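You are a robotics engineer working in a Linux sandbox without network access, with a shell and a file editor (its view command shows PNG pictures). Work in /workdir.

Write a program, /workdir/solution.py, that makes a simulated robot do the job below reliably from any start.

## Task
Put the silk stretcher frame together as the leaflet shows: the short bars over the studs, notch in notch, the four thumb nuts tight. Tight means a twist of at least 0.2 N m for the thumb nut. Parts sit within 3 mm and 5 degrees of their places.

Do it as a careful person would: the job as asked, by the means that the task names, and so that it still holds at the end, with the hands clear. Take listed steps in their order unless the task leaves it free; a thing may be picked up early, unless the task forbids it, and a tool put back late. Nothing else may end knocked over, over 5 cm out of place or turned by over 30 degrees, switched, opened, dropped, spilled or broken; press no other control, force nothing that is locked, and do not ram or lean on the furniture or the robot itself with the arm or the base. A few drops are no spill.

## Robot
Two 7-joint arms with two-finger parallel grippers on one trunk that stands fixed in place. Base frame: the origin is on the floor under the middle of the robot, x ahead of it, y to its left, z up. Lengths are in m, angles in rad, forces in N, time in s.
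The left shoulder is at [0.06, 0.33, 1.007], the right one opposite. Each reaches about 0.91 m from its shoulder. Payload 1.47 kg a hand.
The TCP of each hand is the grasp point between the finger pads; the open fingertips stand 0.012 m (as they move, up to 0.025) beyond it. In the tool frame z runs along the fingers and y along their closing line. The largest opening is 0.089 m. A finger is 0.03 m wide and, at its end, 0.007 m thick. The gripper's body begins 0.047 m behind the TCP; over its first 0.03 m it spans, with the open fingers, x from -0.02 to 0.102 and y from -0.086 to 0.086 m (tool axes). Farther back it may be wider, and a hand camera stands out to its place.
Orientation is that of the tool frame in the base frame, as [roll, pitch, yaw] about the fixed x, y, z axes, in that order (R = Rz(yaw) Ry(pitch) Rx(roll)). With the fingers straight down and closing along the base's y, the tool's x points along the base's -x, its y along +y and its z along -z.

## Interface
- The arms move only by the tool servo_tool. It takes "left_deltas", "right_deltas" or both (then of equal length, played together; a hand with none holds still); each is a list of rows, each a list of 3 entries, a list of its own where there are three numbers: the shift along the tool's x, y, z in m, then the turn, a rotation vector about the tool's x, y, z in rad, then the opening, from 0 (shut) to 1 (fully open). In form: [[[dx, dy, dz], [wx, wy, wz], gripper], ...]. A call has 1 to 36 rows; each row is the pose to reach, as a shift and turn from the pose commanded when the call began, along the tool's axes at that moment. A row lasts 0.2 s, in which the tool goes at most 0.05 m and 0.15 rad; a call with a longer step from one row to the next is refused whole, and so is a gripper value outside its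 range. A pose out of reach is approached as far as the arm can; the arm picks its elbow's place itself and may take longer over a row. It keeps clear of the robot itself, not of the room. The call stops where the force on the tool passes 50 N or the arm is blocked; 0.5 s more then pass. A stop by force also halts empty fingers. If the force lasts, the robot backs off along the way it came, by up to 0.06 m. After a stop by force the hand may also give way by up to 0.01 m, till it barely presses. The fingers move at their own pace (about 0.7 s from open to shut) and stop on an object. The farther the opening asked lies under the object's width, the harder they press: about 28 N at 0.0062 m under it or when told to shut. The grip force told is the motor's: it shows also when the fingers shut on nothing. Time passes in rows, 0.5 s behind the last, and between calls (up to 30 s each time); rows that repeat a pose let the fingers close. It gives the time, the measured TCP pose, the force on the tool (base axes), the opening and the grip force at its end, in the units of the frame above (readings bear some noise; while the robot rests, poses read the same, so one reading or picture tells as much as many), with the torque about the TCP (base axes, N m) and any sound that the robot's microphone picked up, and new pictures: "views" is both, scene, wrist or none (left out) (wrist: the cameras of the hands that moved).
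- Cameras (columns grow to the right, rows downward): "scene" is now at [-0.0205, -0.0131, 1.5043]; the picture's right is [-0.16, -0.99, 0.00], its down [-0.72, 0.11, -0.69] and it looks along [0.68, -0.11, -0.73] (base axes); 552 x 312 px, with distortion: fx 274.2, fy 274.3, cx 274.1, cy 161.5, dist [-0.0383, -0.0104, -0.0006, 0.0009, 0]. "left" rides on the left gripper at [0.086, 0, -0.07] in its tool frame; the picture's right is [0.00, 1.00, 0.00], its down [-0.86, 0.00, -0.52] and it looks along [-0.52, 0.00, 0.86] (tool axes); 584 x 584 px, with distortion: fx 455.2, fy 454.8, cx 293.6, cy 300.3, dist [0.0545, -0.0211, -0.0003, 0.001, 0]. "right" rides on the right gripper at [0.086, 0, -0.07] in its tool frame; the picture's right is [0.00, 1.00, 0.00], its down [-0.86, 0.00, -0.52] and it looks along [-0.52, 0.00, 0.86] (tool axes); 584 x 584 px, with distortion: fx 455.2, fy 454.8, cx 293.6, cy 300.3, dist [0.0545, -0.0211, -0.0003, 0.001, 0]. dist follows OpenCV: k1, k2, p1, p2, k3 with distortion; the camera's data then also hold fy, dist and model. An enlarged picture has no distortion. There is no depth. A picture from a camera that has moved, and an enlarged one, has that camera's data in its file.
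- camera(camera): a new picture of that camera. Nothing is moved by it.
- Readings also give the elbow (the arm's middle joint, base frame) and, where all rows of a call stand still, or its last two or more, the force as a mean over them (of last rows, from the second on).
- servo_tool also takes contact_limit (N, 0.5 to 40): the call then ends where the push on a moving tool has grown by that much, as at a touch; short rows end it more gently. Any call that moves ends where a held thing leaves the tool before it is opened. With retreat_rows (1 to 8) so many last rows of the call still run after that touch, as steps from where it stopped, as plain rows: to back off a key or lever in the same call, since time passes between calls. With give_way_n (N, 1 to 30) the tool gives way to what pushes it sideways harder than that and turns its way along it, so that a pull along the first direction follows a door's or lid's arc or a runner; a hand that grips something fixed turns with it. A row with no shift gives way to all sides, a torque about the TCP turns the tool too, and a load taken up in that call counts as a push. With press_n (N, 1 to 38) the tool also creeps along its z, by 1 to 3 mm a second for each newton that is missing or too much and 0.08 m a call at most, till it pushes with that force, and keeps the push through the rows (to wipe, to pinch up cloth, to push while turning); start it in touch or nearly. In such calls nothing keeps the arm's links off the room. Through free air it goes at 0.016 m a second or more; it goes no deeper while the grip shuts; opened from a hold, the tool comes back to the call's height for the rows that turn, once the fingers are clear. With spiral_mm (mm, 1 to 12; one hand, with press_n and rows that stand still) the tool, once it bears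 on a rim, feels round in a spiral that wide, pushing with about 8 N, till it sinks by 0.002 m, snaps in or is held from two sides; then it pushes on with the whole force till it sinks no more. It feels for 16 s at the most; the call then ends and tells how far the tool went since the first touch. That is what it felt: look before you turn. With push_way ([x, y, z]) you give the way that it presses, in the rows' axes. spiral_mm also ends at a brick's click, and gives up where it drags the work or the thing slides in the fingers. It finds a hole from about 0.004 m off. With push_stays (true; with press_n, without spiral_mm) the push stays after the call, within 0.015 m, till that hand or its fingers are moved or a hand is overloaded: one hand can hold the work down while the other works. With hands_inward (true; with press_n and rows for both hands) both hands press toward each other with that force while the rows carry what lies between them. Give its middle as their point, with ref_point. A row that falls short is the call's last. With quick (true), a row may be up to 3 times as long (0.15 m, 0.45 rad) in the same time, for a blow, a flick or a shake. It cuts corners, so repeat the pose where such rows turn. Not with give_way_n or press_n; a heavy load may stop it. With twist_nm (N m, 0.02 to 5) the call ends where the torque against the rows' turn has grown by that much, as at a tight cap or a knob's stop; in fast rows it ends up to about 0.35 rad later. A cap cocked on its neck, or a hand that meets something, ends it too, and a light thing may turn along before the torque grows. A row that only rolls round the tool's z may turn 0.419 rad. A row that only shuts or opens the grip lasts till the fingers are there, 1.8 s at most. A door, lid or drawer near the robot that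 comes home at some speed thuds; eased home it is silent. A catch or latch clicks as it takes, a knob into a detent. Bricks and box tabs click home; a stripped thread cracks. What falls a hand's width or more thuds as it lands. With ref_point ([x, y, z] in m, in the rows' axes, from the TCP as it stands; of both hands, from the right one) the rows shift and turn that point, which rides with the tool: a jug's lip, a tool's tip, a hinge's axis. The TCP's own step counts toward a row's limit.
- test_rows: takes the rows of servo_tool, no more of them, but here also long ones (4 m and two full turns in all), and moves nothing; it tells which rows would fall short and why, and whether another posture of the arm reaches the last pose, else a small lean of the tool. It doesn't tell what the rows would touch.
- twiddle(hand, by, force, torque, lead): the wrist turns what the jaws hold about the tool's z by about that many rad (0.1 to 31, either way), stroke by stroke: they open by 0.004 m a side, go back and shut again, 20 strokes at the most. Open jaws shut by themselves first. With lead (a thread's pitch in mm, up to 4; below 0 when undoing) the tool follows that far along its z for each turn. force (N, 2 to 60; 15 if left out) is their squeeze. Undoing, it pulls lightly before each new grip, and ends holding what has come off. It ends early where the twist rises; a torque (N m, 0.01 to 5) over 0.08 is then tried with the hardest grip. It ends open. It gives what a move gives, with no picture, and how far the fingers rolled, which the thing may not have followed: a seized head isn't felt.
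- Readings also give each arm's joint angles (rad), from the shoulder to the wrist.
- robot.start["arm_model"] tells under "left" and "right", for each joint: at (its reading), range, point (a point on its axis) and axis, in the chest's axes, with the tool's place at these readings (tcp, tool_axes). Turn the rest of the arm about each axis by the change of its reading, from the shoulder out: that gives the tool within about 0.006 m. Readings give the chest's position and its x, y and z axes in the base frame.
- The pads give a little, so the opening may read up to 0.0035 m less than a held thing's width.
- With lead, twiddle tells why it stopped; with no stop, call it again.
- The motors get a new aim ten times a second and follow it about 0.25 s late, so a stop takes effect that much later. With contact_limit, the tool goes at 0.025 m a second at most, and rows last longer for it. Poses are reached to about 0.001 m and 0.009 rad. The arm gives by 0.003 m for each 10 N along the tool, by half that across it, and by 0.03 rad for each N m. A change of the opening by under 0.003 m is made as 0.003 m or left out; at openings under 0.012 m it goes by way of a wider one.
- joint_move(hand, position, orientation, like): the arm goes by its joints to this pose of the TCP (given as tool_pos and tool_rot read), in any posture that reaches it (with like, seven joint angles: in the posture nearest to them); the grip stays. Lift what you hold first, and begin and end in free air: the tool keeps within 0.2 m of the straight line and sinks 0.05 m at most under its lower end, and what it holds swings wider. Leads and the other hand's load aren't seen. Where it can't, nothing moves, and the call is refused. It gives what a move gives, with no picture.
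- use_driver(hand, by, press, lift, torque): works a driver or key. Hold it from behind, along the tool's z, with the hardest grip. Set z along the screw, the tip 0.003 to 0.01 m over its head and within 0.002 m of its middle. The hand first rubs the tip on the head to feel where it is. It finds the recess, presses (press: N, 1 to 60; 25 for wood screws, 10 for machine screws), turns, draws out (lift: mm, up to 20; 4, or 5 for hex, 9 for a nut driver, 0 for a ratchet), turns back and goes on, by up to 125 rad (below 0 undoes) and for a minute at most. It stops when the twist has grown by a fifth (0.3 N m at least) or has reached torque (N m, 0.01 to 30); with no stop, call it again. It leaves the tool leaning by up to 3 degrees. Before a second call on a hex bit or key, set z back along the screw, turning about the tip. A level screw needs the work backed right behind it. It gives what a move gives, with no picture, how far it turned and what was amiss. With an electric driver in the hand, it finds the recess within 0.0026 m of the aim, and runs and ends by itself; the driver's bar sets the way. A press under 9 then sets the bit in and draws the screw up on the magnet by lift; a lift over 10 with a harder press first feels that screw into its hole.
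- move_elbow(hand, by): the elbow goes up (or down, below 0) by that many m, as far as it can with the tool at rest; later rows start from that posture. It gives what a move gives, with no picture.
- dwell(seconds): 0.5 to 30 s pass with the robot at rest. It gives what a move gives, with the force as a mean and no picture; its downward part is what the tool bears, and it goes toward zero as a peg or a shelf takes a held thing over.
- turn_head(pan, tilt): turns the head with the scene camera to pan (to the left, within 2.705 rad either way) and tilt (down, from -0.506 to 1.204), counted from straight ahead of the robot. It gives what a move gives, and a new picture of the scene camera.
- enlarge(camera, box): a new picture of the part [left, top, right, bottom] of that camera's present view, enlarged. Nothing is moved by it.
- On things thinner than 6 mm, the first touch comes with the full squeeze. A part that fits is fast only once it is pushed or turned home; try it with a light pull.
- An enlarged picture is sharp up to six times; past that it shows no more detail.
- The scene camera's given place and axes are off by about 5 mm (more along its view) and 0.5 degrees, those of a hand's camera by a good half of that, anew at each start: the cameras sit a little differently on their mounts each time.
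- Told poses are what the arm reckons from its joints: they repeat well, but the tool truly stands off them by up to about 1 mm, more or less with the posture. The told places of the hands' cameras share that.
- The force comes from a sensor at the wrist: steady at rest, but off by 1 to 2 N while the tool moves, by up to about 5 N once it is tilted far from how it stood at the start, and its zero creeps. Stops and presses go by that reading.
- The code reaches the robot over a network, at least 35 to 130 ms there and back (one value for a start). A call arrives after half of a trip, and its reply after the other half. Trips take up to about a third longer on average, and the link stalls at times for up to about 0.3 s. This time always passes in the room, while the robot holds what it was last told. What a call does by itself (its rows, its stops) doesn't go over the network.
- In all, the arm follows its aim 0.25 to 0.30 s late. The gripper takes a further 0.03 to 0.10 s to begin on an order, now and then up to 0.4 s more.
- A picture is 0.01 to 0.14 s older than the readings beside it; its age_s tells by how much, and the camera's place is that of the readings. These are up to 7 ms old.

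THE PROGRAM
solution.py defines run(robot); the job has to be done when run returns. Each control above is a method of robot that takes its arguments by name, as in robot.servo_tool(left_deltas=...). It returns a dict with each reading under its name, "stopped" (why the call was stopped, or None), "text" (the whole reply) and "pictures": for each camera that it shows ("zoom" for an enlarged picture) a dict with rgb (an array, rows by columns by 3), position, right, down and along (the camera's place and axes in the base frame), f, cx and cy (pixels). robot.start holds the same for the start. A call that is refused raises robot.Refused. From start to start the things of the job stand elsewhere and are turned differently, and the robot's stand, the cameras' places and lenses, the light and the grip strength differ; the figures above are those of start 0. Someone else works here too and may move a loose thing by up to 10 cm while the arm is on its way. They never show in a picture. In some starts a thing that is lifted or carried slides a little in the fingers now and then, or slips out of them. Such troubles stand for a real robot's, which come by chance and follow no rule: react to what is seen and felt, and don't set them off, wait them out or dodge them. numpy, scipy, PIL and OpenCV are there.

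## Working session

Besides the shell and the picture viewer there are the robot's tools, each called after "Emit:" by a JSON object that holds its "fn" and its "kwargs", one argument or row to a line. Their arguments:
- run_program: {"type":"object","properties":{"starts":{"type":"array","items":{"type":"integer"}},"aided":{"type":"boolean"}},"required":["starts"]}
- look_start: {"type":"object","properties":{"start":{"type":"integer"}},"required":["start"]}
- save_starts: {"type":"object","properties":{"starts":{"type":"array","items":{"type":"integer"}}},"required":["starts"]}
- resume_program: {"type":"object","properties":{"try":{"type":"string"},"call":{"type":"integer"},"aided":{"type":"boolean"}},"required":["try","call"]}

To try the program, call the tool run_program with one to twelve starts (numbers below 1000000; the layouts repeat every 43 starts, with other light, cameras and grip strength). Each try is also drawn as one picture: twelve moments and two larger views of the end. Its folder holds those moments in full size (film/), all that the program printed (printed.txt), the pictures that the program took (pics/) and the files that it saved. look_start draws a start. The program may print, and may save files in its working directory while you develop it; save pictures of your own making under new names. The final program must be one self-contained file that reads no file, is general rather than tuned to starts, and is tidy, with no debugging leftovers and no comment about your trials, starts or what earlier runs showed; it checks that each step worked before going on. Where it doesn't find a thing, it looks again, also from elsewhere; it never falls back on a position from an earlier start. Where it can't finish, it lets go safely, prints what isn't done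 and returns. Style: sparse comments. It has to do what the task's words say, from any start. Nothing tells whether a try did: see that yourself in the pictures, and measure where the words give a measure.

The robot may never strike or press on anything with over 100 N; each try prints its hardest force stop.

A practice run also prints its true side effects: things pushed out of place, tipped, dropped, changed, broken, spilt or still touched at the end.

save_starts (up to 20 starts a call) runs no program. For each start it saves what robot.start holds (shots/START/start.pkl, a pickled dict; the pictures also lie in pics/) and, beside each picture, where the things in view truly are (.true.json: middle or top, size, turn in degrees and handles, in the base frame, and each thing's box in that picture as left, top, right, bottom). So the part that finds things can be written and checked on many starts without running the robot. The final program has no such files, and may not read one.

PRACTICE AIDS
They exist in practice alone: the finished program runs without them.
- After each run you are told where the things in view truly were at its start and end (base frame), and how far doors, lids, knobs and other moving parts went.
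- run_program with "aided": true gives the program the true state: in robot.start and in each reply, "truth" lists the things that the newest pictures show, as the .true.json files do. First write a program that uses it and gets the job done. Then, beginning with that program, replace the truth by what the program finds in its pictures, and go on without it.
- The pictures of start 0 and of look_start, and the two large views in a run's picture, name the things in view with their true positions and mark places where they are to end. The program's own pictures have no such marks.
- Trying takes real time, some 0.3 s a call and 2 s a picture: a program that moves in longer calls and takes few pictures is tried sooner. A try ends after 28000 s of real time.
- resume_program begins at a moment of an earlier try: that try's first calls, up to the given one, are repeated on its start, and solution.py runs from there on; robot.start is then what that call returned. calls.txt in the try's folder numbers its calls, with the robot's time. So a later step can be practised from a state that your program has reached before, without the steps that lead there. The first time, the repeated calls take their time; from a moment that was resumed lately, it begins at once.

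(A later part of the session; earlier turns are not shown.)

View /workdir/dev/ov0.png

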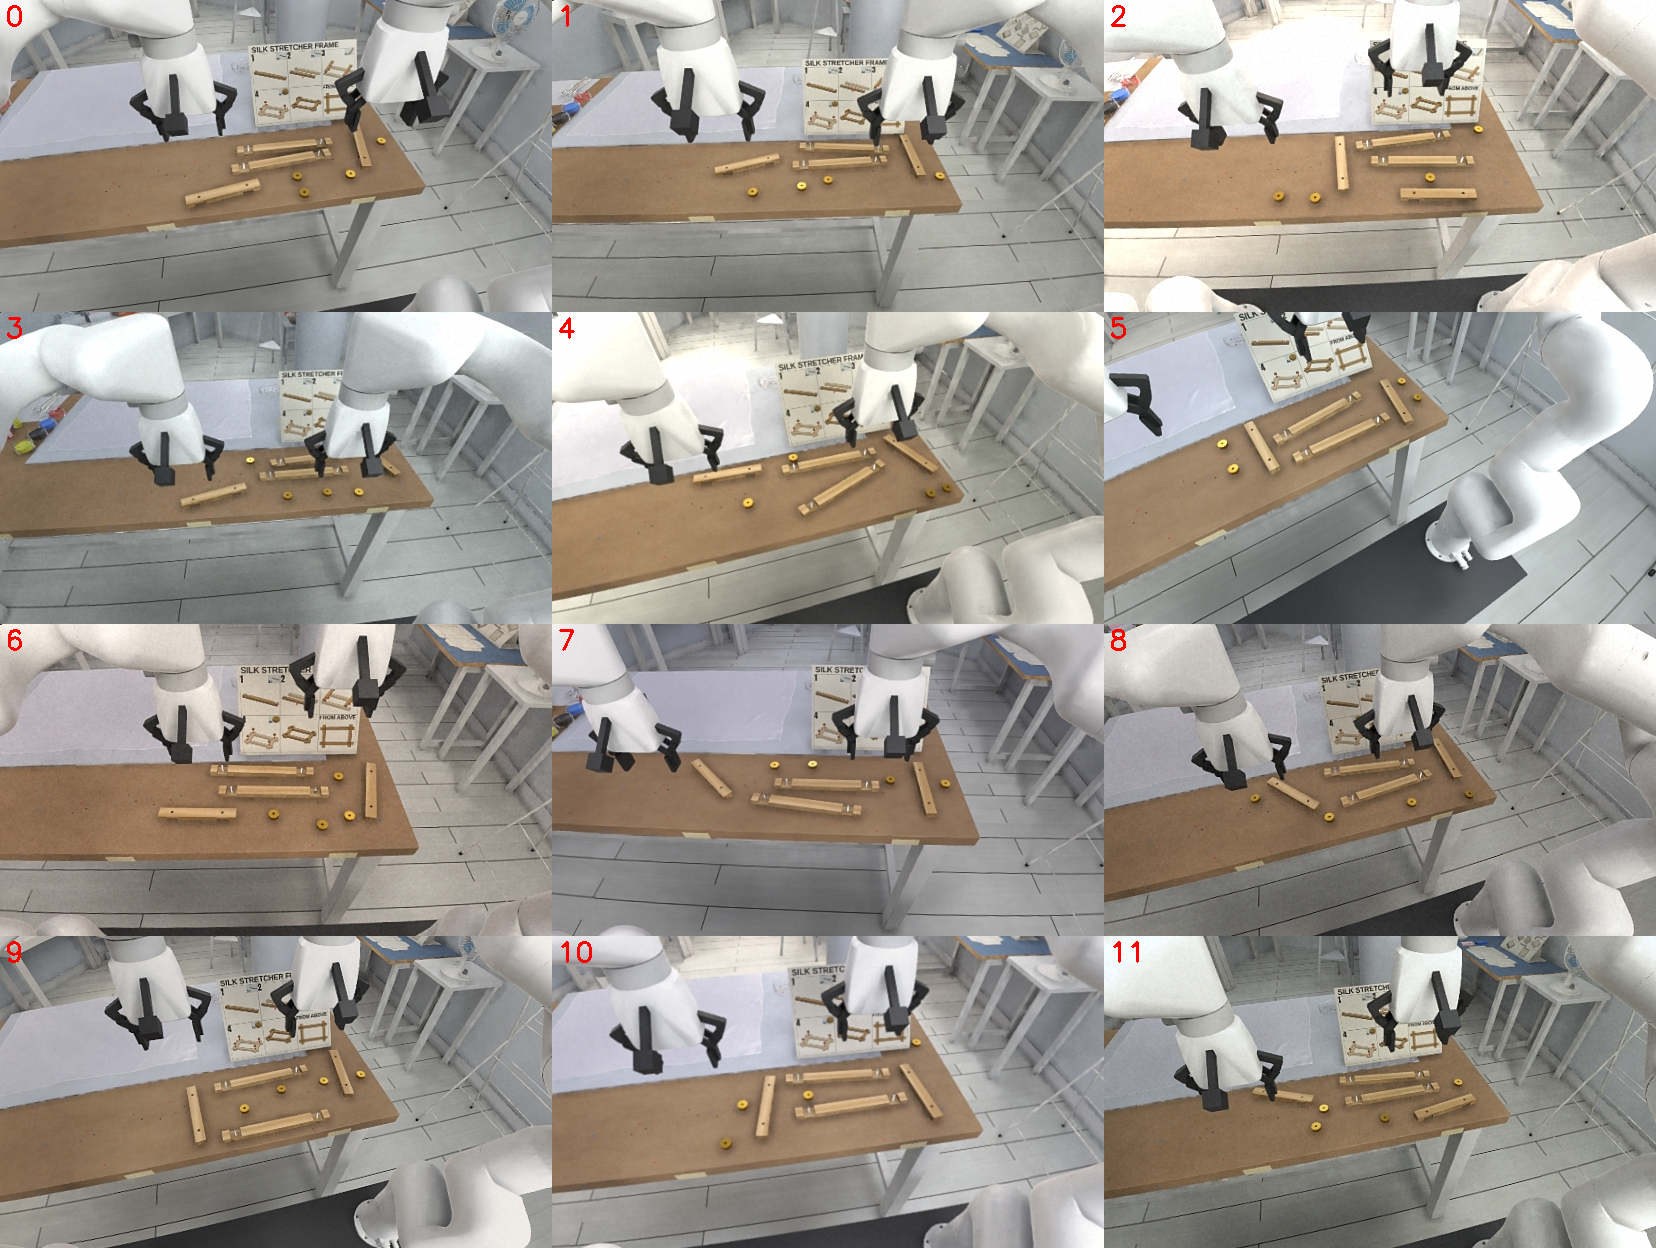

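```bash
cd /workdir && sed -n '131,420p' dev/ov.txt | sed 's/\[0.027, 0.027, 0.015\]//; s/\[0.3, 0.028, 0.028\]//; s/\[0.2, 0.028, 0.018\]//; s/frame //; s/thumb //' | awk '/chest/{printf "\n%s: ", $1; next}{$1=$1; printf "%s | ", $0}'
```

```text
nut [0.493, -0.192, 0.907] -135.0 0 | nut [0.574, 0.145, 0.907] 138.0 0 | 
14: long bar [0.505, -0.303, 0.914] -89.0 0 | long bar [0.573, -0.195, 0.914] -95.0 0 | short bar [0.415, -0.085, 0.909] 63.0 0 | short bar [0.515, -0.502, 0.909] -12.0 0 | nut [0.371, -0.497, 0.907] -26.0 0 | nut [0.409, -0.395, 0.907] -177.0 0 | nut [0.506, 0.06, 0.907] 98.0 0 | nut [0.587, 0.148, 0.907] 91.0 0 | 
15: long bar [0.565, -0.062, 0.914] -92.0 0 | long bar [0.673, -0.054, 0.914] -83.0 0 | short bar [0.494, -0.181, 0.909] -90.0 0 | short bar [0.565, 0.157, 0.909] -3.0 0 | nut [0.525, -0.32, 0.907] 141.0 0 | nut [0.603, -0.29, 0.907] -76.0 0 | nut [0.679, 0.268, 0.907] 113.0 0 | nut [0.702, 0.212, 0.907] -93.0 0 | 
16: long bar [0.527, -0.084, 0.914] -91.0 0 | long bar [0.597, -0.096, 0.914] -89.0 0 | short bar [0.423, -0.025, 0.909] -107.0 0 | short bar [0.511, -0.319, 0.909] -1.0 0 | nut [0.396, -0.381, 0.907] 15.0 0 | nut [0.456, -0.19, 0.907] -50.0 0 | nut [0.538, 0.106, 0.907] -133.0 0 | nut [0.594, 0.278, 0.907] 99.0 0 | 
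17: long bar [0.55, -0.23, 0.914] -90.0 0 | long bar [0.617, -0.265, 0.914] -83.0 0 | short bar [0.529, -0.475, 0.909] 9.0 0 | short bar [0.609, 0.087, 0.909] 100.0 0 | nut [0.46, -0.328, 0.907] -26.0 0 | nut [0.495, -0.134, 0.907] -39.0 0 | nut [0.532, 0.163, 0.907] 127.0 0 | 
18: long bar [0.574, -0.054, 0.914] -93.0 0 | long bar [0.651, -0.037, 0.914] -93.0 0 | short bar [0.518, 0.028, 0.909] -87.0 0 | short bar [0.57, -0.247, 0.909] 0.0 0 | nut [0.485, -0.347, 0.907] 133.0 0 | nut [0.546, 0.247, 0.907] 104.0 0 | nut [0.552, 0.17, 0.907] -126.0 0 | nut [0.668, -0.332, 0.907] 174.0 0 | 
19: long bar [0.595, -0.077, 0.914] -85.0 0 | long bar [0.69, -0.076, 0.914] -92.0 0 | short bar [0.579, 0.204, 0.909] 93.0 0 | short bar [0.582, -0.282, 0.909] -11.0 0 | nut [0.479, -0.032, 0.907] -85.0 0 | nut [0.531, -0.137, 0.907] -152.0 0 | nut [0.657, 0.116, 0.907] 122.0 0 | nut [0.692, -0.345, 0.907] 0.0 0 | 
20: leaflet [0.699, -0.15, 1.02] [0.36, 0.171, 0.228] -90.0 0 | long bar [0.445, -0.063, 0.914] -92.0 0 | long bar [0.506, -0.039, 0.914] -92.0 0 | short bar [0.381, 0.247, 0.909] -94.0 0 | short bar [0.441, -0.266, 0.909] 8.0 0 | nut [0.349, -0.017, 0.907] 40.0 0 | nut [0.375, -0.193, 0.907] -160.0 0 | nut [0.444, 0.134, 0.907] 76.0 0 | nut [0.523, -0.361, 0.907] -165.0 0 | 
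21: long bar [0.561, -0.092, 0.914] -89.0 0 | long bar [0.622, -0.008, 0.914] 94.0 0 | short bar [0.469, -0.121, 0.909] -114.0 0 | short bar [0.52, 0.296, 0.909] -92.0 0 | nut [0.434, -0.269, 0.907] -9.0 0 | nut [0.537, -0.277, 0.907] -157.0 0 | nut [0.558, 0.139, 0.907] -15.0 0 | nut [0.654, 0.242, 0.907] 108.0 0 | 
22: long bar [0.514, -0.207, 0.914] -92.0 0 | long bar [0.583, -0.212, 0.914] -93.0 0 | short bar [0.415, -0.447, 0.909] -103.0 0 | short bar [0.49, -0.025, 0.909] 0.0 0 | nut [0.404, -0.165, 0.907] 14.0 0 | nut [0.453, -0.24, 0.907] 78.0 0 | nut [0.475, 0.089, 0.907] 113.0 0 | nut [0.546, -0.414, 0.907] 123.0 0 | 
23: leaflet [0.749, -0.2, 1.02] [0.36, 0.171, 0.228] -90.0 0 | long bar [0.472, -0.149, 0.914] 77.0 0 | long bar [0.588, -0.114, 0.914] -94.0 0 | short bar [0.459, 0.085, 0.909] -10.0 0 | short bar [0.499, -0.387, 0.909] 2.0 0 | nut [0.363, -0.093, 0.907] -55.0 0 | nut [0.592, 0.221, 0.907] -135.0 0 | nut [0.6, 0.107, 0.907] -30.0 0 | nut [0.654, -0.437, 0.907] -105.0 0 | 
24: long bar [0.547, -0.247, 0.914] -86.0 0 | long bar [0.633, -0.213, 0.914] -88.0 0 | short bar [0.447, -0.237, 0.909] -77.0 0 | short bar [0.567, 0.029, 0.909] 15.0 0 | nut [0.437, -0.054, 0.907] -52.0 0 | nut [0.532, -0.493, 0.907] -137.0 0 | nut [0.65, 0.1, 0.907] 71.0 0 | 
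25: long bar [0.49, -0.101, 0.914] -99.0 0 | long bar [0.563, -0.152, 0.914] -93.0 0 | short bar [0.423, 0.196, 0.909] -79.0 0 | short bar [0.507, -0.34, 0.909] 5.0 0 | nut [0.391, -0.173, 0.907] -115.0 0 | nut [0.416, -0.005, 0.907] 100.0 0 | nut [0.476, -0.421, 0.907] -11.0 0 | nut [0.594, 0.194, 0.907] -129.0 0 | 
26: leaflet [0.749, -0.1, 1.02] [0.36, 0.171, 0.228] -90.0 0 | long bar [0.502, 0.031, 0.914] -94.0 0 | long bar [0.593, -0.059, 0.914] 87.0 0 | short bar [0.419, -0.075, 0.909] 102.0 0 | short bar [0.589, 0.249, 0.909] -94.0 0 | nut [0.397, 0.112, 0.907] 34.0 0 | nut [0.415, -0.335, 0.907] 137.0 0 | nut [0.427, 0.196, 0.907] 176.0 0 | nut [0.472, -0.283, 0.907] -69.0 0 | 
27: long bar [0.54, -0.154, 0.914] 106.0 0 | long bar [0.696, -0.132, 0.914] 94.0 0 | short bar [0.502, 0.107, 0.909] 120.0 0 | short bar [0.59, -0.335, 0.909] 0.0 0 | nut [0.491, -0.416, 0.907] 14.0 0 | nut [0.64, 0.234, 0.907] 131.0 0 | nut [0.683, -0.38, 0.907] 101.0 0 | nut [0.685, 0.087, 0.907] 55.0 0 | 
28: long bar [0.616, -0.179, 0.914] -84.0 0 | long bar [0.695, -0.183, 0.914] -95.0 0 | short bar [0.59, -0.401, 0.909] 21.0 0 | short bar [0.612, 0.154, 0.909] 18.0 0 | nut [0.535, -0.158, 0.907] -83.0 0 | nut [0.543, -0.067, 0.907] -58.0 0 | nut [0.553, -0.217, 0.907] -144.0 0 | nut [0.567, -0.496, 0.907] -53.0 0 | 
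29: leaflet [0.749, -0.1, 1.02] [0.36, 0.171, 0.228] -90.0 0 | long bar [0.479, -0.025, 0.914] 91.0 0 | long bar [0.552, -0.048, 0.914] -98.0 0 | short bar [0.398, -0.125, 0.909] -74.0 0 | short bar [0.518, 0.178, 0.909] 5.0 0 | nut [0.41, 0.262, 0.907] -33.0 0 | nut [0.479, -0.252, 0.907] 1.0 0 | nut [0.585, 0.293, 0.907] 163.0 0 | nut [0.589, -0.311, 0.907] -166.0 0 | 
30: leaflet [0.699, -0.1, 1.02] [0.36, 0.171, 0.228] -90.0 0 | long bar [0.443, 0.026, 0.914] -98.0 0 | long bar [0.527, -0.036, 0.914] -96.0 0 | short bar [0.442, 0.322, 0.909] 34.0 0 | short bar [0.455, -0.25, 0.909] -13.0 0 | nut [0.339, -0.04, 0.907] -97.0 0 | nut [0.372, 0.027, 0.907] -94.0 0 | nut [0.374, 0.078, 0.907] 43.0 0 | nut [0.564, -0.326, 0.907] 89.0 0 | 
31: long bar [0.578, -0.021, 0.914] -92.0 0 | long bar [0.639, -0.083, 0.914] -90.0 0 | short bar [0.508, -0.091, 0.909] -81.0 0 | short bar [0.54, -0.283, 0.909] 9.0 0 | nut [0.474, 0.137, 0.907] -111.0 0 | nut [0.509, -0.361, 0.907] -37.0 0 | nut [0.622, 0.163, 0.907] 119.0 0 | nut [0.653, -0.347, 0.907] -14.0 0 | 
32: leaflet [0.699, -0.2, 1.02] [0.36, 0.171, 0.228] -90.0 0 | long bar [0.449, -0.124, 0.914] 94.0 0 | long bar [0.514, -0.007, 0.914] 93.0 0 | short bar [0.386, -0.333, 0.909] -89.0 0 | short bar [0.412, 0.171, 0.909] 96.0 0 | nut [0.329, -0.338, 0.907] -137.0 0 | nut [0.337, -0.011, 0.907] 128.0 0 | nut [0.446, -0.338, 0.907] 56.0 0 | nut [0.536, 0.189, 0.907] -148.0 0 | 
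33: long bar [0.607, -0.181, 0.914] 88.0 0 | long bar [0.67, -0.197, 0.914] -88.0 0 | short bar [0.506, -0.276, 0.909] -121.0 0 | short bar [0.544, 0.162, 0.909] -91.0 0 | nut [0.545, -0.007, 0.907] 86.0 0 | nut [0.549, -0.133, 0.907] 157.0 0 | nut [0.566, -0.409, 0.907] 0.0 0 | nut [0.692, -0.433, 0.907] -152.0 0 | 
34: long bar [0.467, -0.217, 0.914] -86.0 0 | long bar [0.569, -0.137, 0.914] -90.0 0 | short bar [0.547, -0.461, 0.909] -5.0 0 | short bar [0.631, -0.089, 0.909] -93.0 0 | nut [0.52, 0.073, 0.907] -110.0 0 | nut [0.618, 0.136, 0.907] -74.0 0 | nut [0.646, -0.328, 0.907] -128.0 0 | nut [0.765, -0.53, 0.907] 58.0 0 | 
35: long bar [0.504, -0.219, 0.914] -91.0 0 | long bar [0.593, -0.205, 0.914] -95.0 0 | short bar [0.483, -0.445, 0.909] 176.0 0 | short bar [0.511, -0.012, 0.909] 6.0 0 | nut [0.363, 0.032, 0.907] -87.0 0 | nut [0.378, -0.14, 0.907] 178.0 0 | nut [0.423, -0.299, 0.907] -106.0 0 | nut [0.454, 0.08, 0.907] 109.0 0 | 
36: long bar [0.571, -0.107, 0.914] -89.0 0 | long bar [0.65, -0.122, 0.914] -103.0 0 | short bar [0.587, -0.386, 0.909] 27.0 0 | short bar [0.588, 0.085, 0.909] 0.0 0 | nut [0.496, -0.162, 0.907] 40.0 0 | nut [0.498, -0.076, 0.907] -94.0 0 | nut [0.651, 0.288, 0.907] -84.0 0 | nut [0.703, 0.161, 0.907] 59.0 0 | 
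37: long bar [0.465, -0.194, 0.914] 87.0 0 | long bar [0.542, -0.165, 0.914] -87.0 0 | short bar [0.494, 0.031, 0.909] -6.0 0 | short bar [0.529, -0.379, 0.909] 1.0 0 | nut [0.397, -0.401, 0.907] -13.0 0 | nut [0.433, 0.162, 0.907] 37.0 0 | nut [0.443, 0.103, 0.907] -62.0 0 | nut [0.531, -0.448, 0.907] 104.0 0 | 
38: long bar [0.589, -0.213, 0.914] -85.0 0 | long bar [0.657, -0.157, 0.914] -87.0 0 | short bar [0.502, -0.357, 0.909] -86.0 0 | short bar [0.612, 0.263, 0.909] -160.0 0 | nut [0.52, -0.092, 0.907] -48.0 0 | nut [0.569, 0.066, 0.907] 98.0 0 | nut [0.629, -0.407, 0.907] 97.0 0 | nut [0.663, 0.134, 0.907] 61.0 0 | 
39: long bar [0.468, -0.117, 0.914] 77.0 0 | long bar [0.625, -0.169, 0.914] -90.0 0 | short bar [0.52, -0.4, 0.909] 3.0 0 | short bar [0.656, 0.166, 0.909] 90.0 0 | nut [0.502, -0.468, 0.907] -129.0 0 | nut [0.529, -0.313, 0.907] -157.0 0 | nut [0.578, 0.089, 0.907] -164.0 0 | nut [0.583, 0.033, 0.907] 157.0 0 | 
40: long bar [0.574, -0.252, 0.914] -81.0 0 | long bar [0.659, -0.232, 0.914] 84.0 0 | short bar [0.564, -0.029, 0.909] 0.0 0 | short bar [0.59, -0.435, 0.909] 0.0 0 | nut [0.554, -0.502, 0.907] 139.0 0 | nut [0.558, 0.073, 0.907] 50.0 0 | nut [0.66, -0.509, 0.907] -48.0 0 | nut [0.693, 0.108, 0.907] -110.0 0 | 
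41: leaflet [0.699, -0.2, 1.02] [0.36, 0.171, 0.228] -90.0 0 | long bar [0.476, -0.129, 0.914] -94.0 0 | long bar [0.552, -0.122, 0.914] -89.0 0 | short bar [0.32, 0.121, 0.909] -98.0 0 | short bar [0.396, -0.178, 0.909] -96.0 0 | nut [0.329, -0.392, 0.907] -2.0 0 | nut [0.341, -0.036, 0.907] 68.0 0 | nut [0.392, -0.333, 0.907] -45.0 0 | nut [0.434, 0.075, 0.907] 22.0 0 | 
42: long bar [0.6, -0.18, 0.914] -90.0 0 | long bar [0.655, -0.224, 0.914] -85.0 0 | short bar [0.529, -0.224, 0.909] -84.0 0 | short bar [0.609, 0.039, 0.909] -169.0 0 | nut [0.472, -0.339, 0.907] -168.0 0 | nut [0.495, -0.039, 0.907] 131.0 0 | nut [0.505, -0.439, 0.907] -154.0 0 | nut [0.522, 0.129, 0.907] 155.0 0 | 
```

View /workdir/dev/ov1.png

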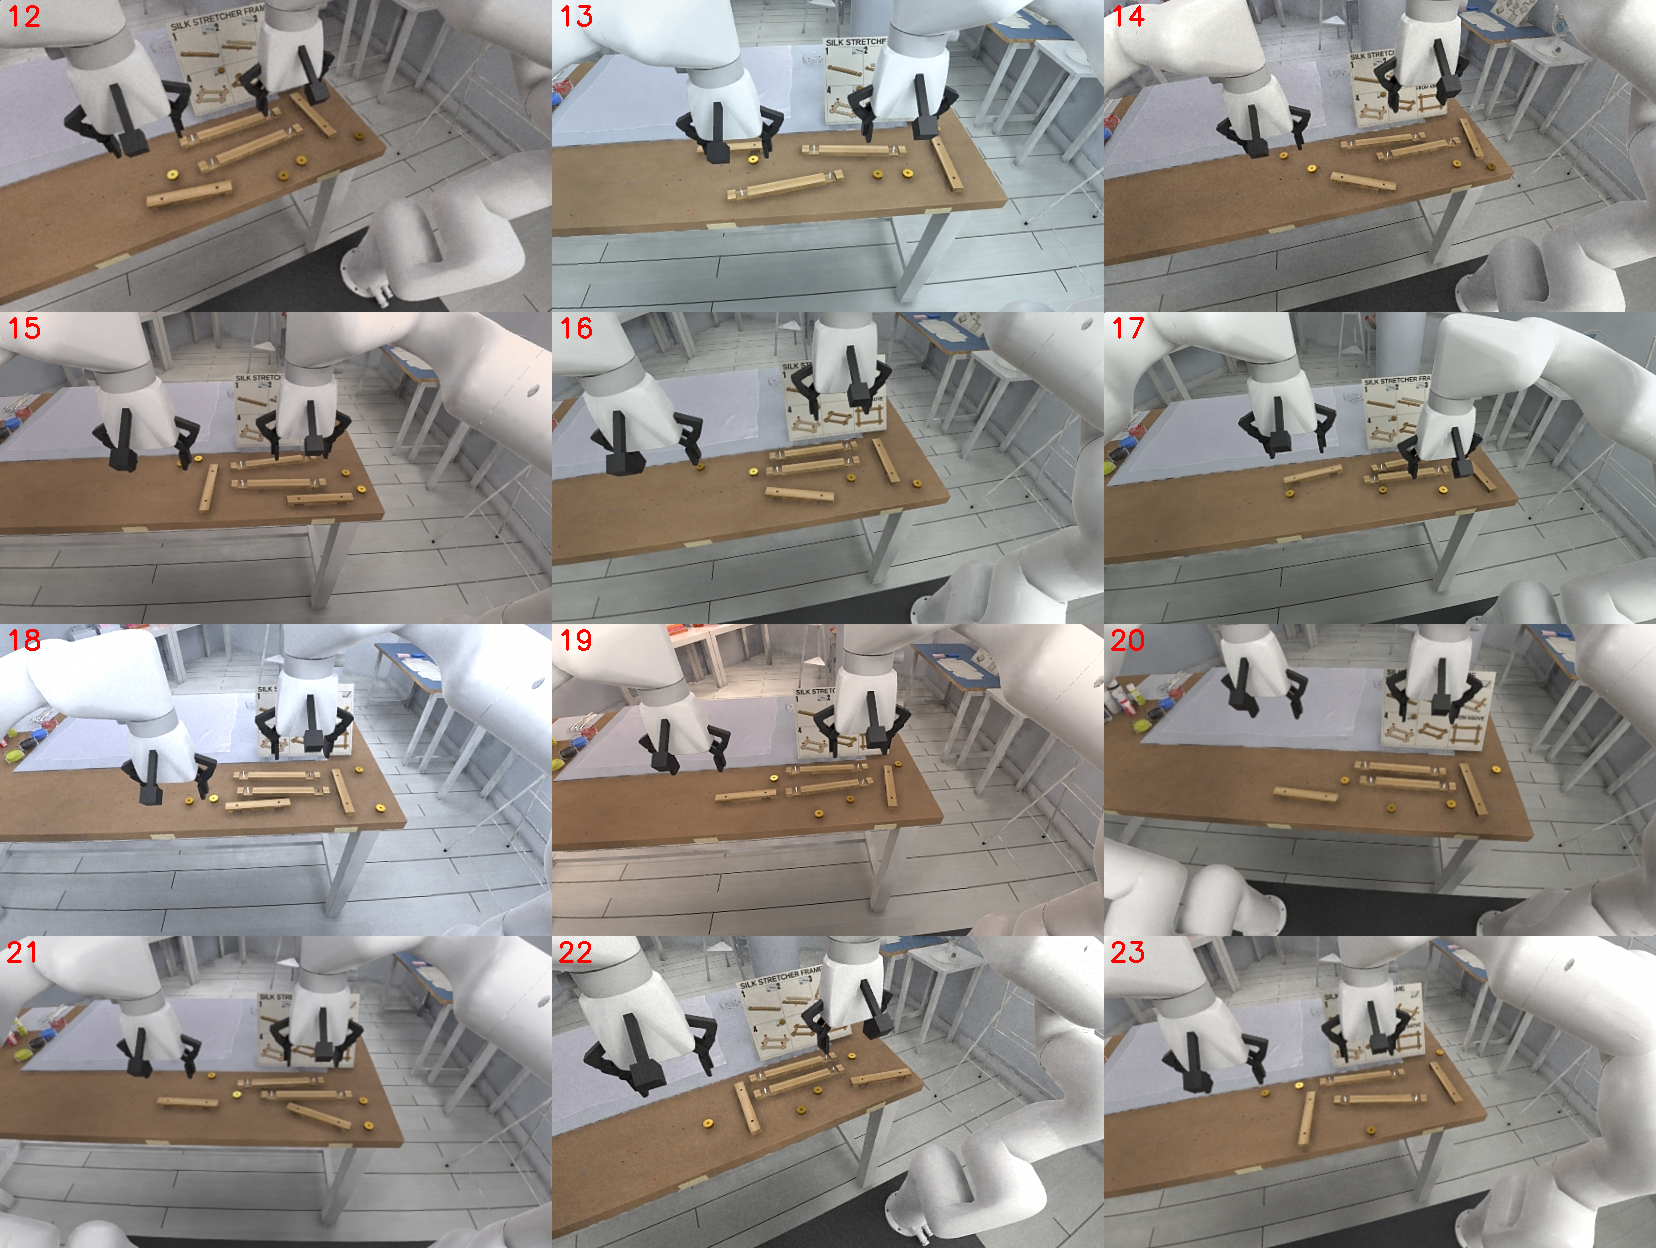

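View /workdir/dev/ov2.png

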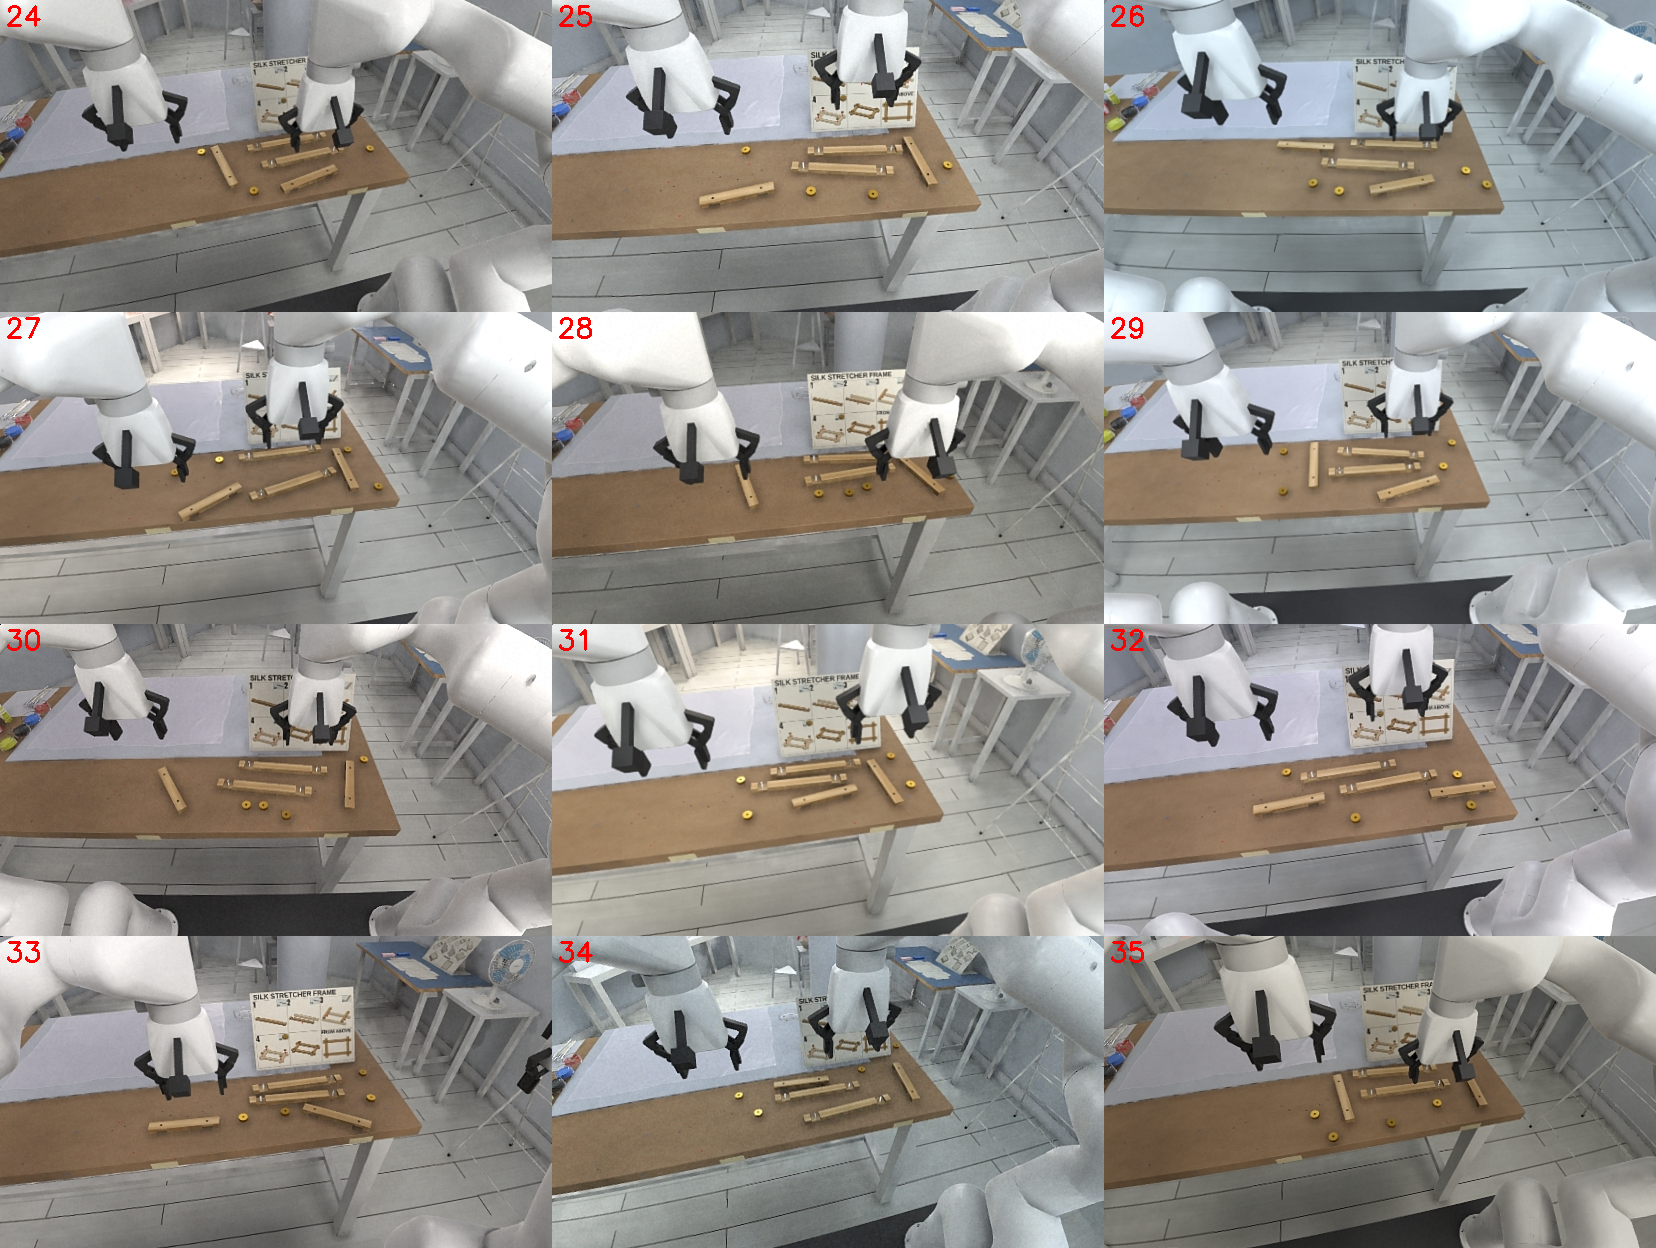

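```bash
cd /workdir && cat > solution.py <<'EOF'
import numpy as np, pickle
from scipy.spatial.transform import Rotation as Rot

def run(robot):
    st = robot.start
    print(st.keys())
    r = robot.enlarge(camera="scene", box=[240, 40, 370, 140])
    print(r["text"])
    print({k: v for k, v in r["pictures"]["zoom"].items() if k != "rgb"}, r["pictures"]["zoom"]["rgb"].shape)
    r = robot.enlarge(camera="scene", box=[248, 55, 322, 100])
    r = robot.enlarge(camera="scene", box=[290, 55, 360, 100])
    r = robot.enlarge(camera="scene", box=[248, 90, 322, 135])
    r = robot.enlarge(camera="scene", box=[290, 90, 360, 135])
    print(r.keys())
    print(r.get("truth"))
    print(st.get("truth"))
EOF
```

```text
(no output)
```

Emit:
{"fn": "run_program", "kwargs": {
  "starts": [33],
  "aided": true
}}

```text
start 33: the program ran to its end; ended at 0 s after 5 calls; force stops 0; side effects: none; picture: runs/004_start33/film.png
truly, at the start (base frame, m): long frame bar middle [0.67, -0.197, 0.914], turned -88.0 degrees; long frame bar middle [0.607, -0.181, 0.914], turned 88.0 degrees; short frame bar middle [0.544, 0.162, 0.909], turned -91.0 degrees; short frame bar middle [0.506, -0.276, 0.909], turned -121.0 degrees; thumb nut middle [0.545, -0.007, 0.907], turned 86.0 degrees; thumb nut middle [0.566, -0.409, 0.907], turned 0.0 degrees; thumb nut middle [0.549, -0.133, 0.907], turned 157.0 degrees; thumb nut middle [0.692, -0.433, 0.907], turned -152.0 degrees
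truly, at the end (base frame, m): long frame bar middle [0.67, -0.197, 0.914], turned -88.0 degrees; long frame bar middle [0.607, -0.181, 0.914], turned 88.0 degrees; short frame bar middle [0.544, 0.162, 0.909], turned -91.0 degrees; short frame bar middle [0.506, -0.276, 0.909], turned -121.0 degrees; thumb nut middle [0.545, -0.007, 0.907], turned 86.0 degrees; thumb nut middle [0.566, -0.409, 0.907], turned 0.0 degrees; thumb nut middle [0.549, -0.133, 0.907], turned 157.0 degrees; thumb nut middle [0.692, -0.433, 0.907], turned -152.0 degrees
7303]), 'along': array([ 0.7224, -0.1068, -0.6832]), 'f': 871.4, 'cx': 178.7, 'cy': 381.2, 'age_s': 0.121} (315, 552, 3)
dict_keys(['stopped', 'text', '6.95 times; it has an f, cx and cy of its own', 'truth', 'pictures'])
[{'name': 'long frame bar', 'centre': [0.67, -0.197, 0.914], 'size': [0.3, 0.028, 0.028], 'yaw': -88.0, 'tilt': 0, 'foot_top_z': [0.9, 0.928]}, {'name': 'long frame bar', 'centre': [0.607, -0.181, 0.914], 'size': [0.3, 0.028, 0.028], 'yaw': 88.0, 'tilt': 0, 'foot_top_z': [0.9, 0.928]}, {'name': 'short frame bar', 'centre': [0.544, 0.162, 0.909], 'size': [0.2, 0.028, 0.018], 'yaw': -91.0, 'tilt': 0, 'foot_top_z': [0.9, 0.918]}, {'name': 'short frame bar', 'centre': [0.506, -0.276, 0.909], 'size': [0.2, 0.028, 0.018], 'yaw': -121.0, 'tilt': 0, 'foot_top_z': [0.9, 0.918]}, {'name': 'thumb nut', 'centre': [0.545, -0.007, 0.907], 'size': [0.027, 0.027, 0.015], 'yaw': 86.0, 'tilt': 0, 'foot_top_z': [0.9, 0.915]}, {'name': 'thumb nut', 'centre': [0.566, -0.409, 0.907], 'size': [0.027, 0.027, 0.015], 'yaw': 0.0, 'tilt': 0, 'foot_top_z': [0.9, 0.915]}, {'name': 'thumb nut', 'centre': [0.549, -0.133, 0.907], 'size': [0.027, 0.027, 0.015], 'yaw': 157.0, 'tilt': 0, 'foot_top_z': [0.9, 0.915]}, {'name': 'thumb nut', 'centre':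 [0.692, -0.433, 0.907], 'size': [0.027, 0.027, 0.015], 'yaw': -152.0, 'tilt': 0, 'foot_top_z': [0.9, 0.915]}]
[{'name': 'long frame bar', 'centre': [0.67, -0.197, 0.914], 'size': [0.3, 0.028, 0.028], 'yaw': -88.0, 'tilt': 0, 'foot_top_z': [0.9, 0.928]}, {'name': 'long frame bar', 'centre': [0.607, -0.181, 0.914], 'size': [0.3, 0.028, 0.028], 'yaw': 88.0, 'tilt': 0, 'foot_top_z': [0.9, 0.928]}, {'name': 'short frame bar', 'centre': [0.544, 0.162, 0.909], 'size': [0.2, 0.028, 0.018], 'yaw': -91.0, 'tilt': 0, 'foot_top_z': [0.9, 0.918]}, {'name': 'short frame bar', 'centre': [0.506, -0.276, 0.909], 'size': [0.2, 0.028, 0.018], 'yaw': -121.0, 'tilt': 0, 'foot_top_z': [0.9, 0.918]}, {'name': 'thumb nut', 'centre': [0.545, -0.007, 0.907], 'size': [0.027, 0.027, 0.015], 'yaw': 86.0, 'tilt': 0, 'foot_top_z': [0.9, 0.915]}, {'name': 'thumb nut', 'centre': [0.566, -0.409, 0.907], 'size': [0.027, 0.027, 0.015], 'yaw': 0.0, 'tilt': 0, 'foot_top_z': [0.9, 0.915]}, {'name': 'thumb nut', 'centre': [0.549, -0.133, 0.907], 'size': [0.027, 0.027, 0.015], 'yaw': 157.0, 'tilt': 0, 'foot_top_z': [0.9, 0.915]}, {'name': 'thumb nut', 'centre': [0.692, -0.433, 0.907], 'size': [0.027, 0.027, 0.015], 'yaw': -152.0, 'tilt': 0, 'foot_top_z': [0.9, 0.915]}]
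```

```bash
cd /workdir && ls -R runs/004_start33 | head -40; cat runs/004_start33/printed.txt | head -5 | cut -c1-700; cat runs/004_start33/calls.txt; python3 -c "
from PIL import Image
import glob
fs=sorted(glob.glob('runs/004_start33/pics/*zoom*.png'))
print(fs)
W=Image.new('RGB',(1104*1,1000))
ims=[Image.open(f) for f in fs]
print([i.size for i in ims])
W.paste(ims[1],(0,0));W.paste(ims[2],(552,0));W.paste(ims[3],(0,320));W.paste(ims[4],(552,320));W.paste(ims[0],(0,640))
W.save('dev/leaf.png')
"
```

```text
runs/004_start33:
calls.txt
film
film.png
pics
printed.txt
solution.py

runs/004_start33/film:
00_0s.png
01_0s.png
02_0s.png
03_0s.png
04_0s.png
05_0s.png
06_0s.png
07_0s.png
08_0s.png
09_0s.png
10_0s.png
11_0s.png

runs/004_start33/pics:
000_left.json
000_left.png
000_right.json
000_right.png
000_scene.json
000_scene.png
001_zoom.json
001_zoom.png
002_zoom.json
002_zoom.png
003_zoom.json
003_zoom.png
004_zoom.json
004_zoom.png
005_zoom.json
005_zoom.png
dict_keys(['stopped', 'text', 'time_s', 'left_tool_pos', 'left_tool_rot', 'left_force', 'left_torque', 'left_width', 'left_grip_force', 'left_joint angles', 'left_elbow', 'right_tool_pos', 'right_tool_rot', 'right_force', 'right_torque', 'right_width', 'right_grip_force', 'right_joint angles', 'right_elbow', 'chest position', 'chest axes', 'head pan, tilt', 'truth', 'pictures', 'arm_model'])
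3.10 times; it has an f, cx and cy of its own
{'position': array([-0.0175, -0.0125,  1.5094]), 'right': array([-0.1462, -0.9893,  0.    ]), 'down': array([-0.6758,  0.0999, -0.7303]), 'along': array([ 0.7224, -0.1068, -0.6832]), 'f': 871.4, 'cx': 178.7, 'cy': 381.2, 'age_s': 0.121} (315, 552, 3)
dict_keys(['stopped', 'text', '6.95 times; it has an f, cx and cy of its own', 'truth', 'pictures'])
[{'name': 'long frame bar', 'centre': [0.67, -0.197, 0.914], 'size': [0.3, 0.028, 0.028], 'yaw': -88.0, 'tilt': 0, 'foot_top_z': [0.9, 0.928]}, {'name': 'long frame bar', 'centre': [0.607, -0.181, 0.914], 'size': [0.3, 0.028, 0.028], 'yaw': 88.0, 'tilt': 0, 'foot_top_z': [0.9, 0.928]}, {'name': 'short frame bar', 'centre': [0.544, 0.162, 0.909], 'size': [0.2, 0.028, 0.018], 'yaw': -91.0, 'tilt': 0, 'foot_top_z': [0.9, 0.918]}, {'name': 'short frame bar', 'centre': [0.506, -0.276, 0.909], 'size': [0.2, 0.028, 0.018], 'yaw': -121.0, 'tilt': 0, 'foot_top_z': [0.9, 0.918]}, {'name': 'thumb nut', 'centre': [0.545, -0.007, 0.907], 'size': [0.027, 0.027, 0.015], 'yaw': 86.0, 'tilt': 0, 'foot_top_z'
1 0.1 s enlarge
2 0.1 s enlarge
3 0.2 s enlarge
4 0.3 s enlarge
5 0.4 s enlarge
['runs/004_start33/pics/001_zoom.png', 'runs/004_start33/pics/002_zoom.png', 'runs/004_start33/pics/003_zoom.png', 'runs/004_start33/pics/004_zoom.png', 'runs/004_start33/pics/005_zoom.png']
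[(552, 315), (552, 315), (552, 315), (552, 315), (552, 315)]
```

View /workdir/dev/leaf.png

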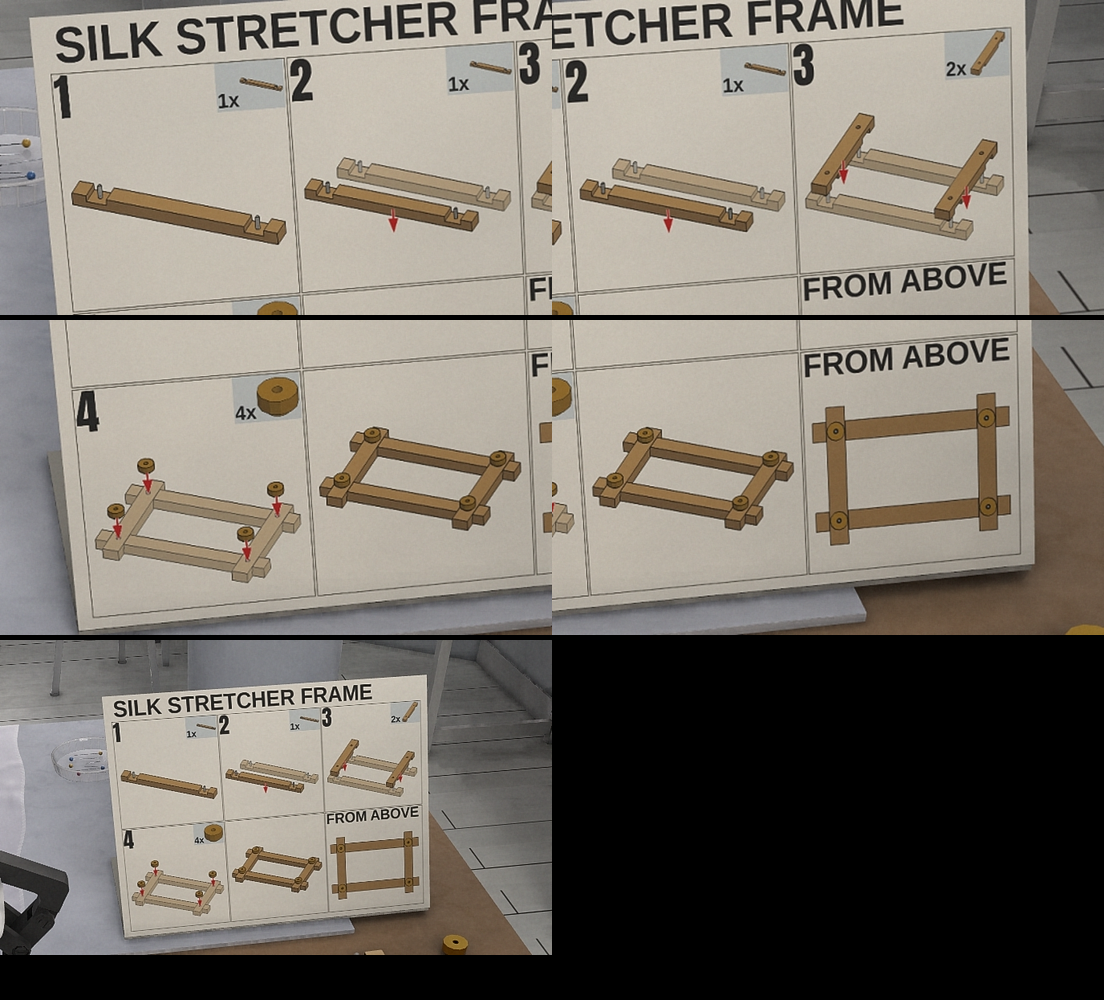

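```bash
cd /workdir && cat > dev/lib0.py <<'EOF'
import numpy as np, pickle, time
from scipy.spatial.transform import Rotation as Rot
np.set_printoptions(precision=4, suppress=True, linewidth=160)
DOWN = np.diag([-1.0, 1.0, -1.0])
def rz(a): return Rot.from_rotvec([0, 0, a]).as_matrix()
def ry(a): return Rot.from_rotvec([0, a, 0]).as_matrix()
class Arm:
    def __init__(s, robot, name):
        s.robot, s.name, s.grip = robot, name, 1.0
        s.read(robot.start)
    def read(s, r):
        n = s.name
        if n + "_tool_pos" in r:
            s.p = np.array(r[n + "_tool_pos"]); s.R = Rot.from_euler("xyz", r[n + "_tool_rot"]).as_matrix()
            s.f = np.array(r[n + "_force"]); s.tq = np.array(r[n + "_torque"]); s.w = r[n + "_width"]; s.gf = r[n + "_grip_force"]
            s.q = np.array(r[n + "_joint angles"])
        s.last = r
        return r
    def rows(s, rows, **kw):
        kw.setdefault("views", "none")
        return s.read(s.robot.servo_tool(**{s.name + "_deltas": rows}, **kw))
    def move(s, p=None, R=None, grip=None, step=0.04, hold=0, **kw):
        p = s.p if p is None else np.array(p, float); R = s.R if R is None else R
        if grip is not None: s.grip = grip
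        d = s.R.T @ (p - s.p); w = Rot.from_matrix(s.R.T @ R).as_rotvec()
        n = int(max(1, np.ceil(np.linalg.norm(d) / step), np.ceil(np.linalg.norm(w) / 0.14)))
        rows = [[(d * k / n).tolist(), (w * k / n).tolist(), s.grip] for k in range(1, n + 1)]
        rows += [rows[-1]] * hold
        r = s.rows(rows, **kw)
        print(s.name, "to", p, "err mm", (s.p - p) * 1e3, "rot", Rot.from_matrix(s.R @ R.T).as_rotvec(), "F", s.f, "w", s.w, r["stopped"], "t", r["time_s"])
        return r
    def look(s, target, dist, yaw=0.0, tilt=0.0, **kw):
        R = rz(yaw) @ ry(tilt) @ DOWN
        along = R @ np.array([-0.518, 0, 0.855])
        p = np.array(target) - dist * along - R @ np.array([0.086, 0, -0.07])
        return s.move(p, R, views="wrist", **kw)
def things(r, name): return [t for t in r["truth"] if t["name"] == name]
EOF
cat > dev/e1.py <<'EOF'
def run(robot):
    L, R = Arm(robot, "left"), Arm(robot, "right")
    st = robot.start
    L.move([0.4, 0.35, 1.2], DOWN)
    lb = things(st, "long frame bar")[1]; sb = things(st, "short frame bar")[0]; nut = things(st, "thumb nut")[0]
    def axis(t): a = np.radians(t["yaw"]); return np.array([np.cos(a), np.sin(a), 0])
    c = np.array(lb["centre"]); u = axis(lb)
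    r = R.look(c, 0.32, tilt=0.545)
    print(r["text"])
    R.look(c + 0.115 * u, 0.20, tilt=0.545)
    robot.enlarge(camera="right", box=[192, 200, 392, 400])
    R.look(c + 0.115 * u, 0.20, tilt=0.0)
    robot.enlarge(camera="right", box=[192, 200, 392, 400])
    R.look(c + 0.115 * u, 0.22, tilt=-0.5)
    robot.enlarge(camera="right", box=[192, 200, 392, 400])
    c = np.array(nut["centre"])
    R.look(c, 0.22, tilt=-0.5)
    robot.enlarge(camera="right", box=[242, 250, 342, 350])
    R.look(c, 0.2, tilt=0.545)
    robot.enlarge(camera="right", box=[242, 250, 342, 350])
    c = np.array(sb["centre"]); u = axis(sb)
    R.look(c, 0.25, tilt=0.545)
    R.look(c + 0.065 * u, 0.2, tilt=0.545)
    robot.enlarge(camera="right", box=[192, 200, 392, 400])
    R.look(c + 0.065 * u, 0.22, tilt=-0.5)
    robot.enlarge(camera="right", box=[192, 200, 392, 400])
EOF
cat dev/lib0.py dev/e1.py > solution.py
```

```text
(no output)
```

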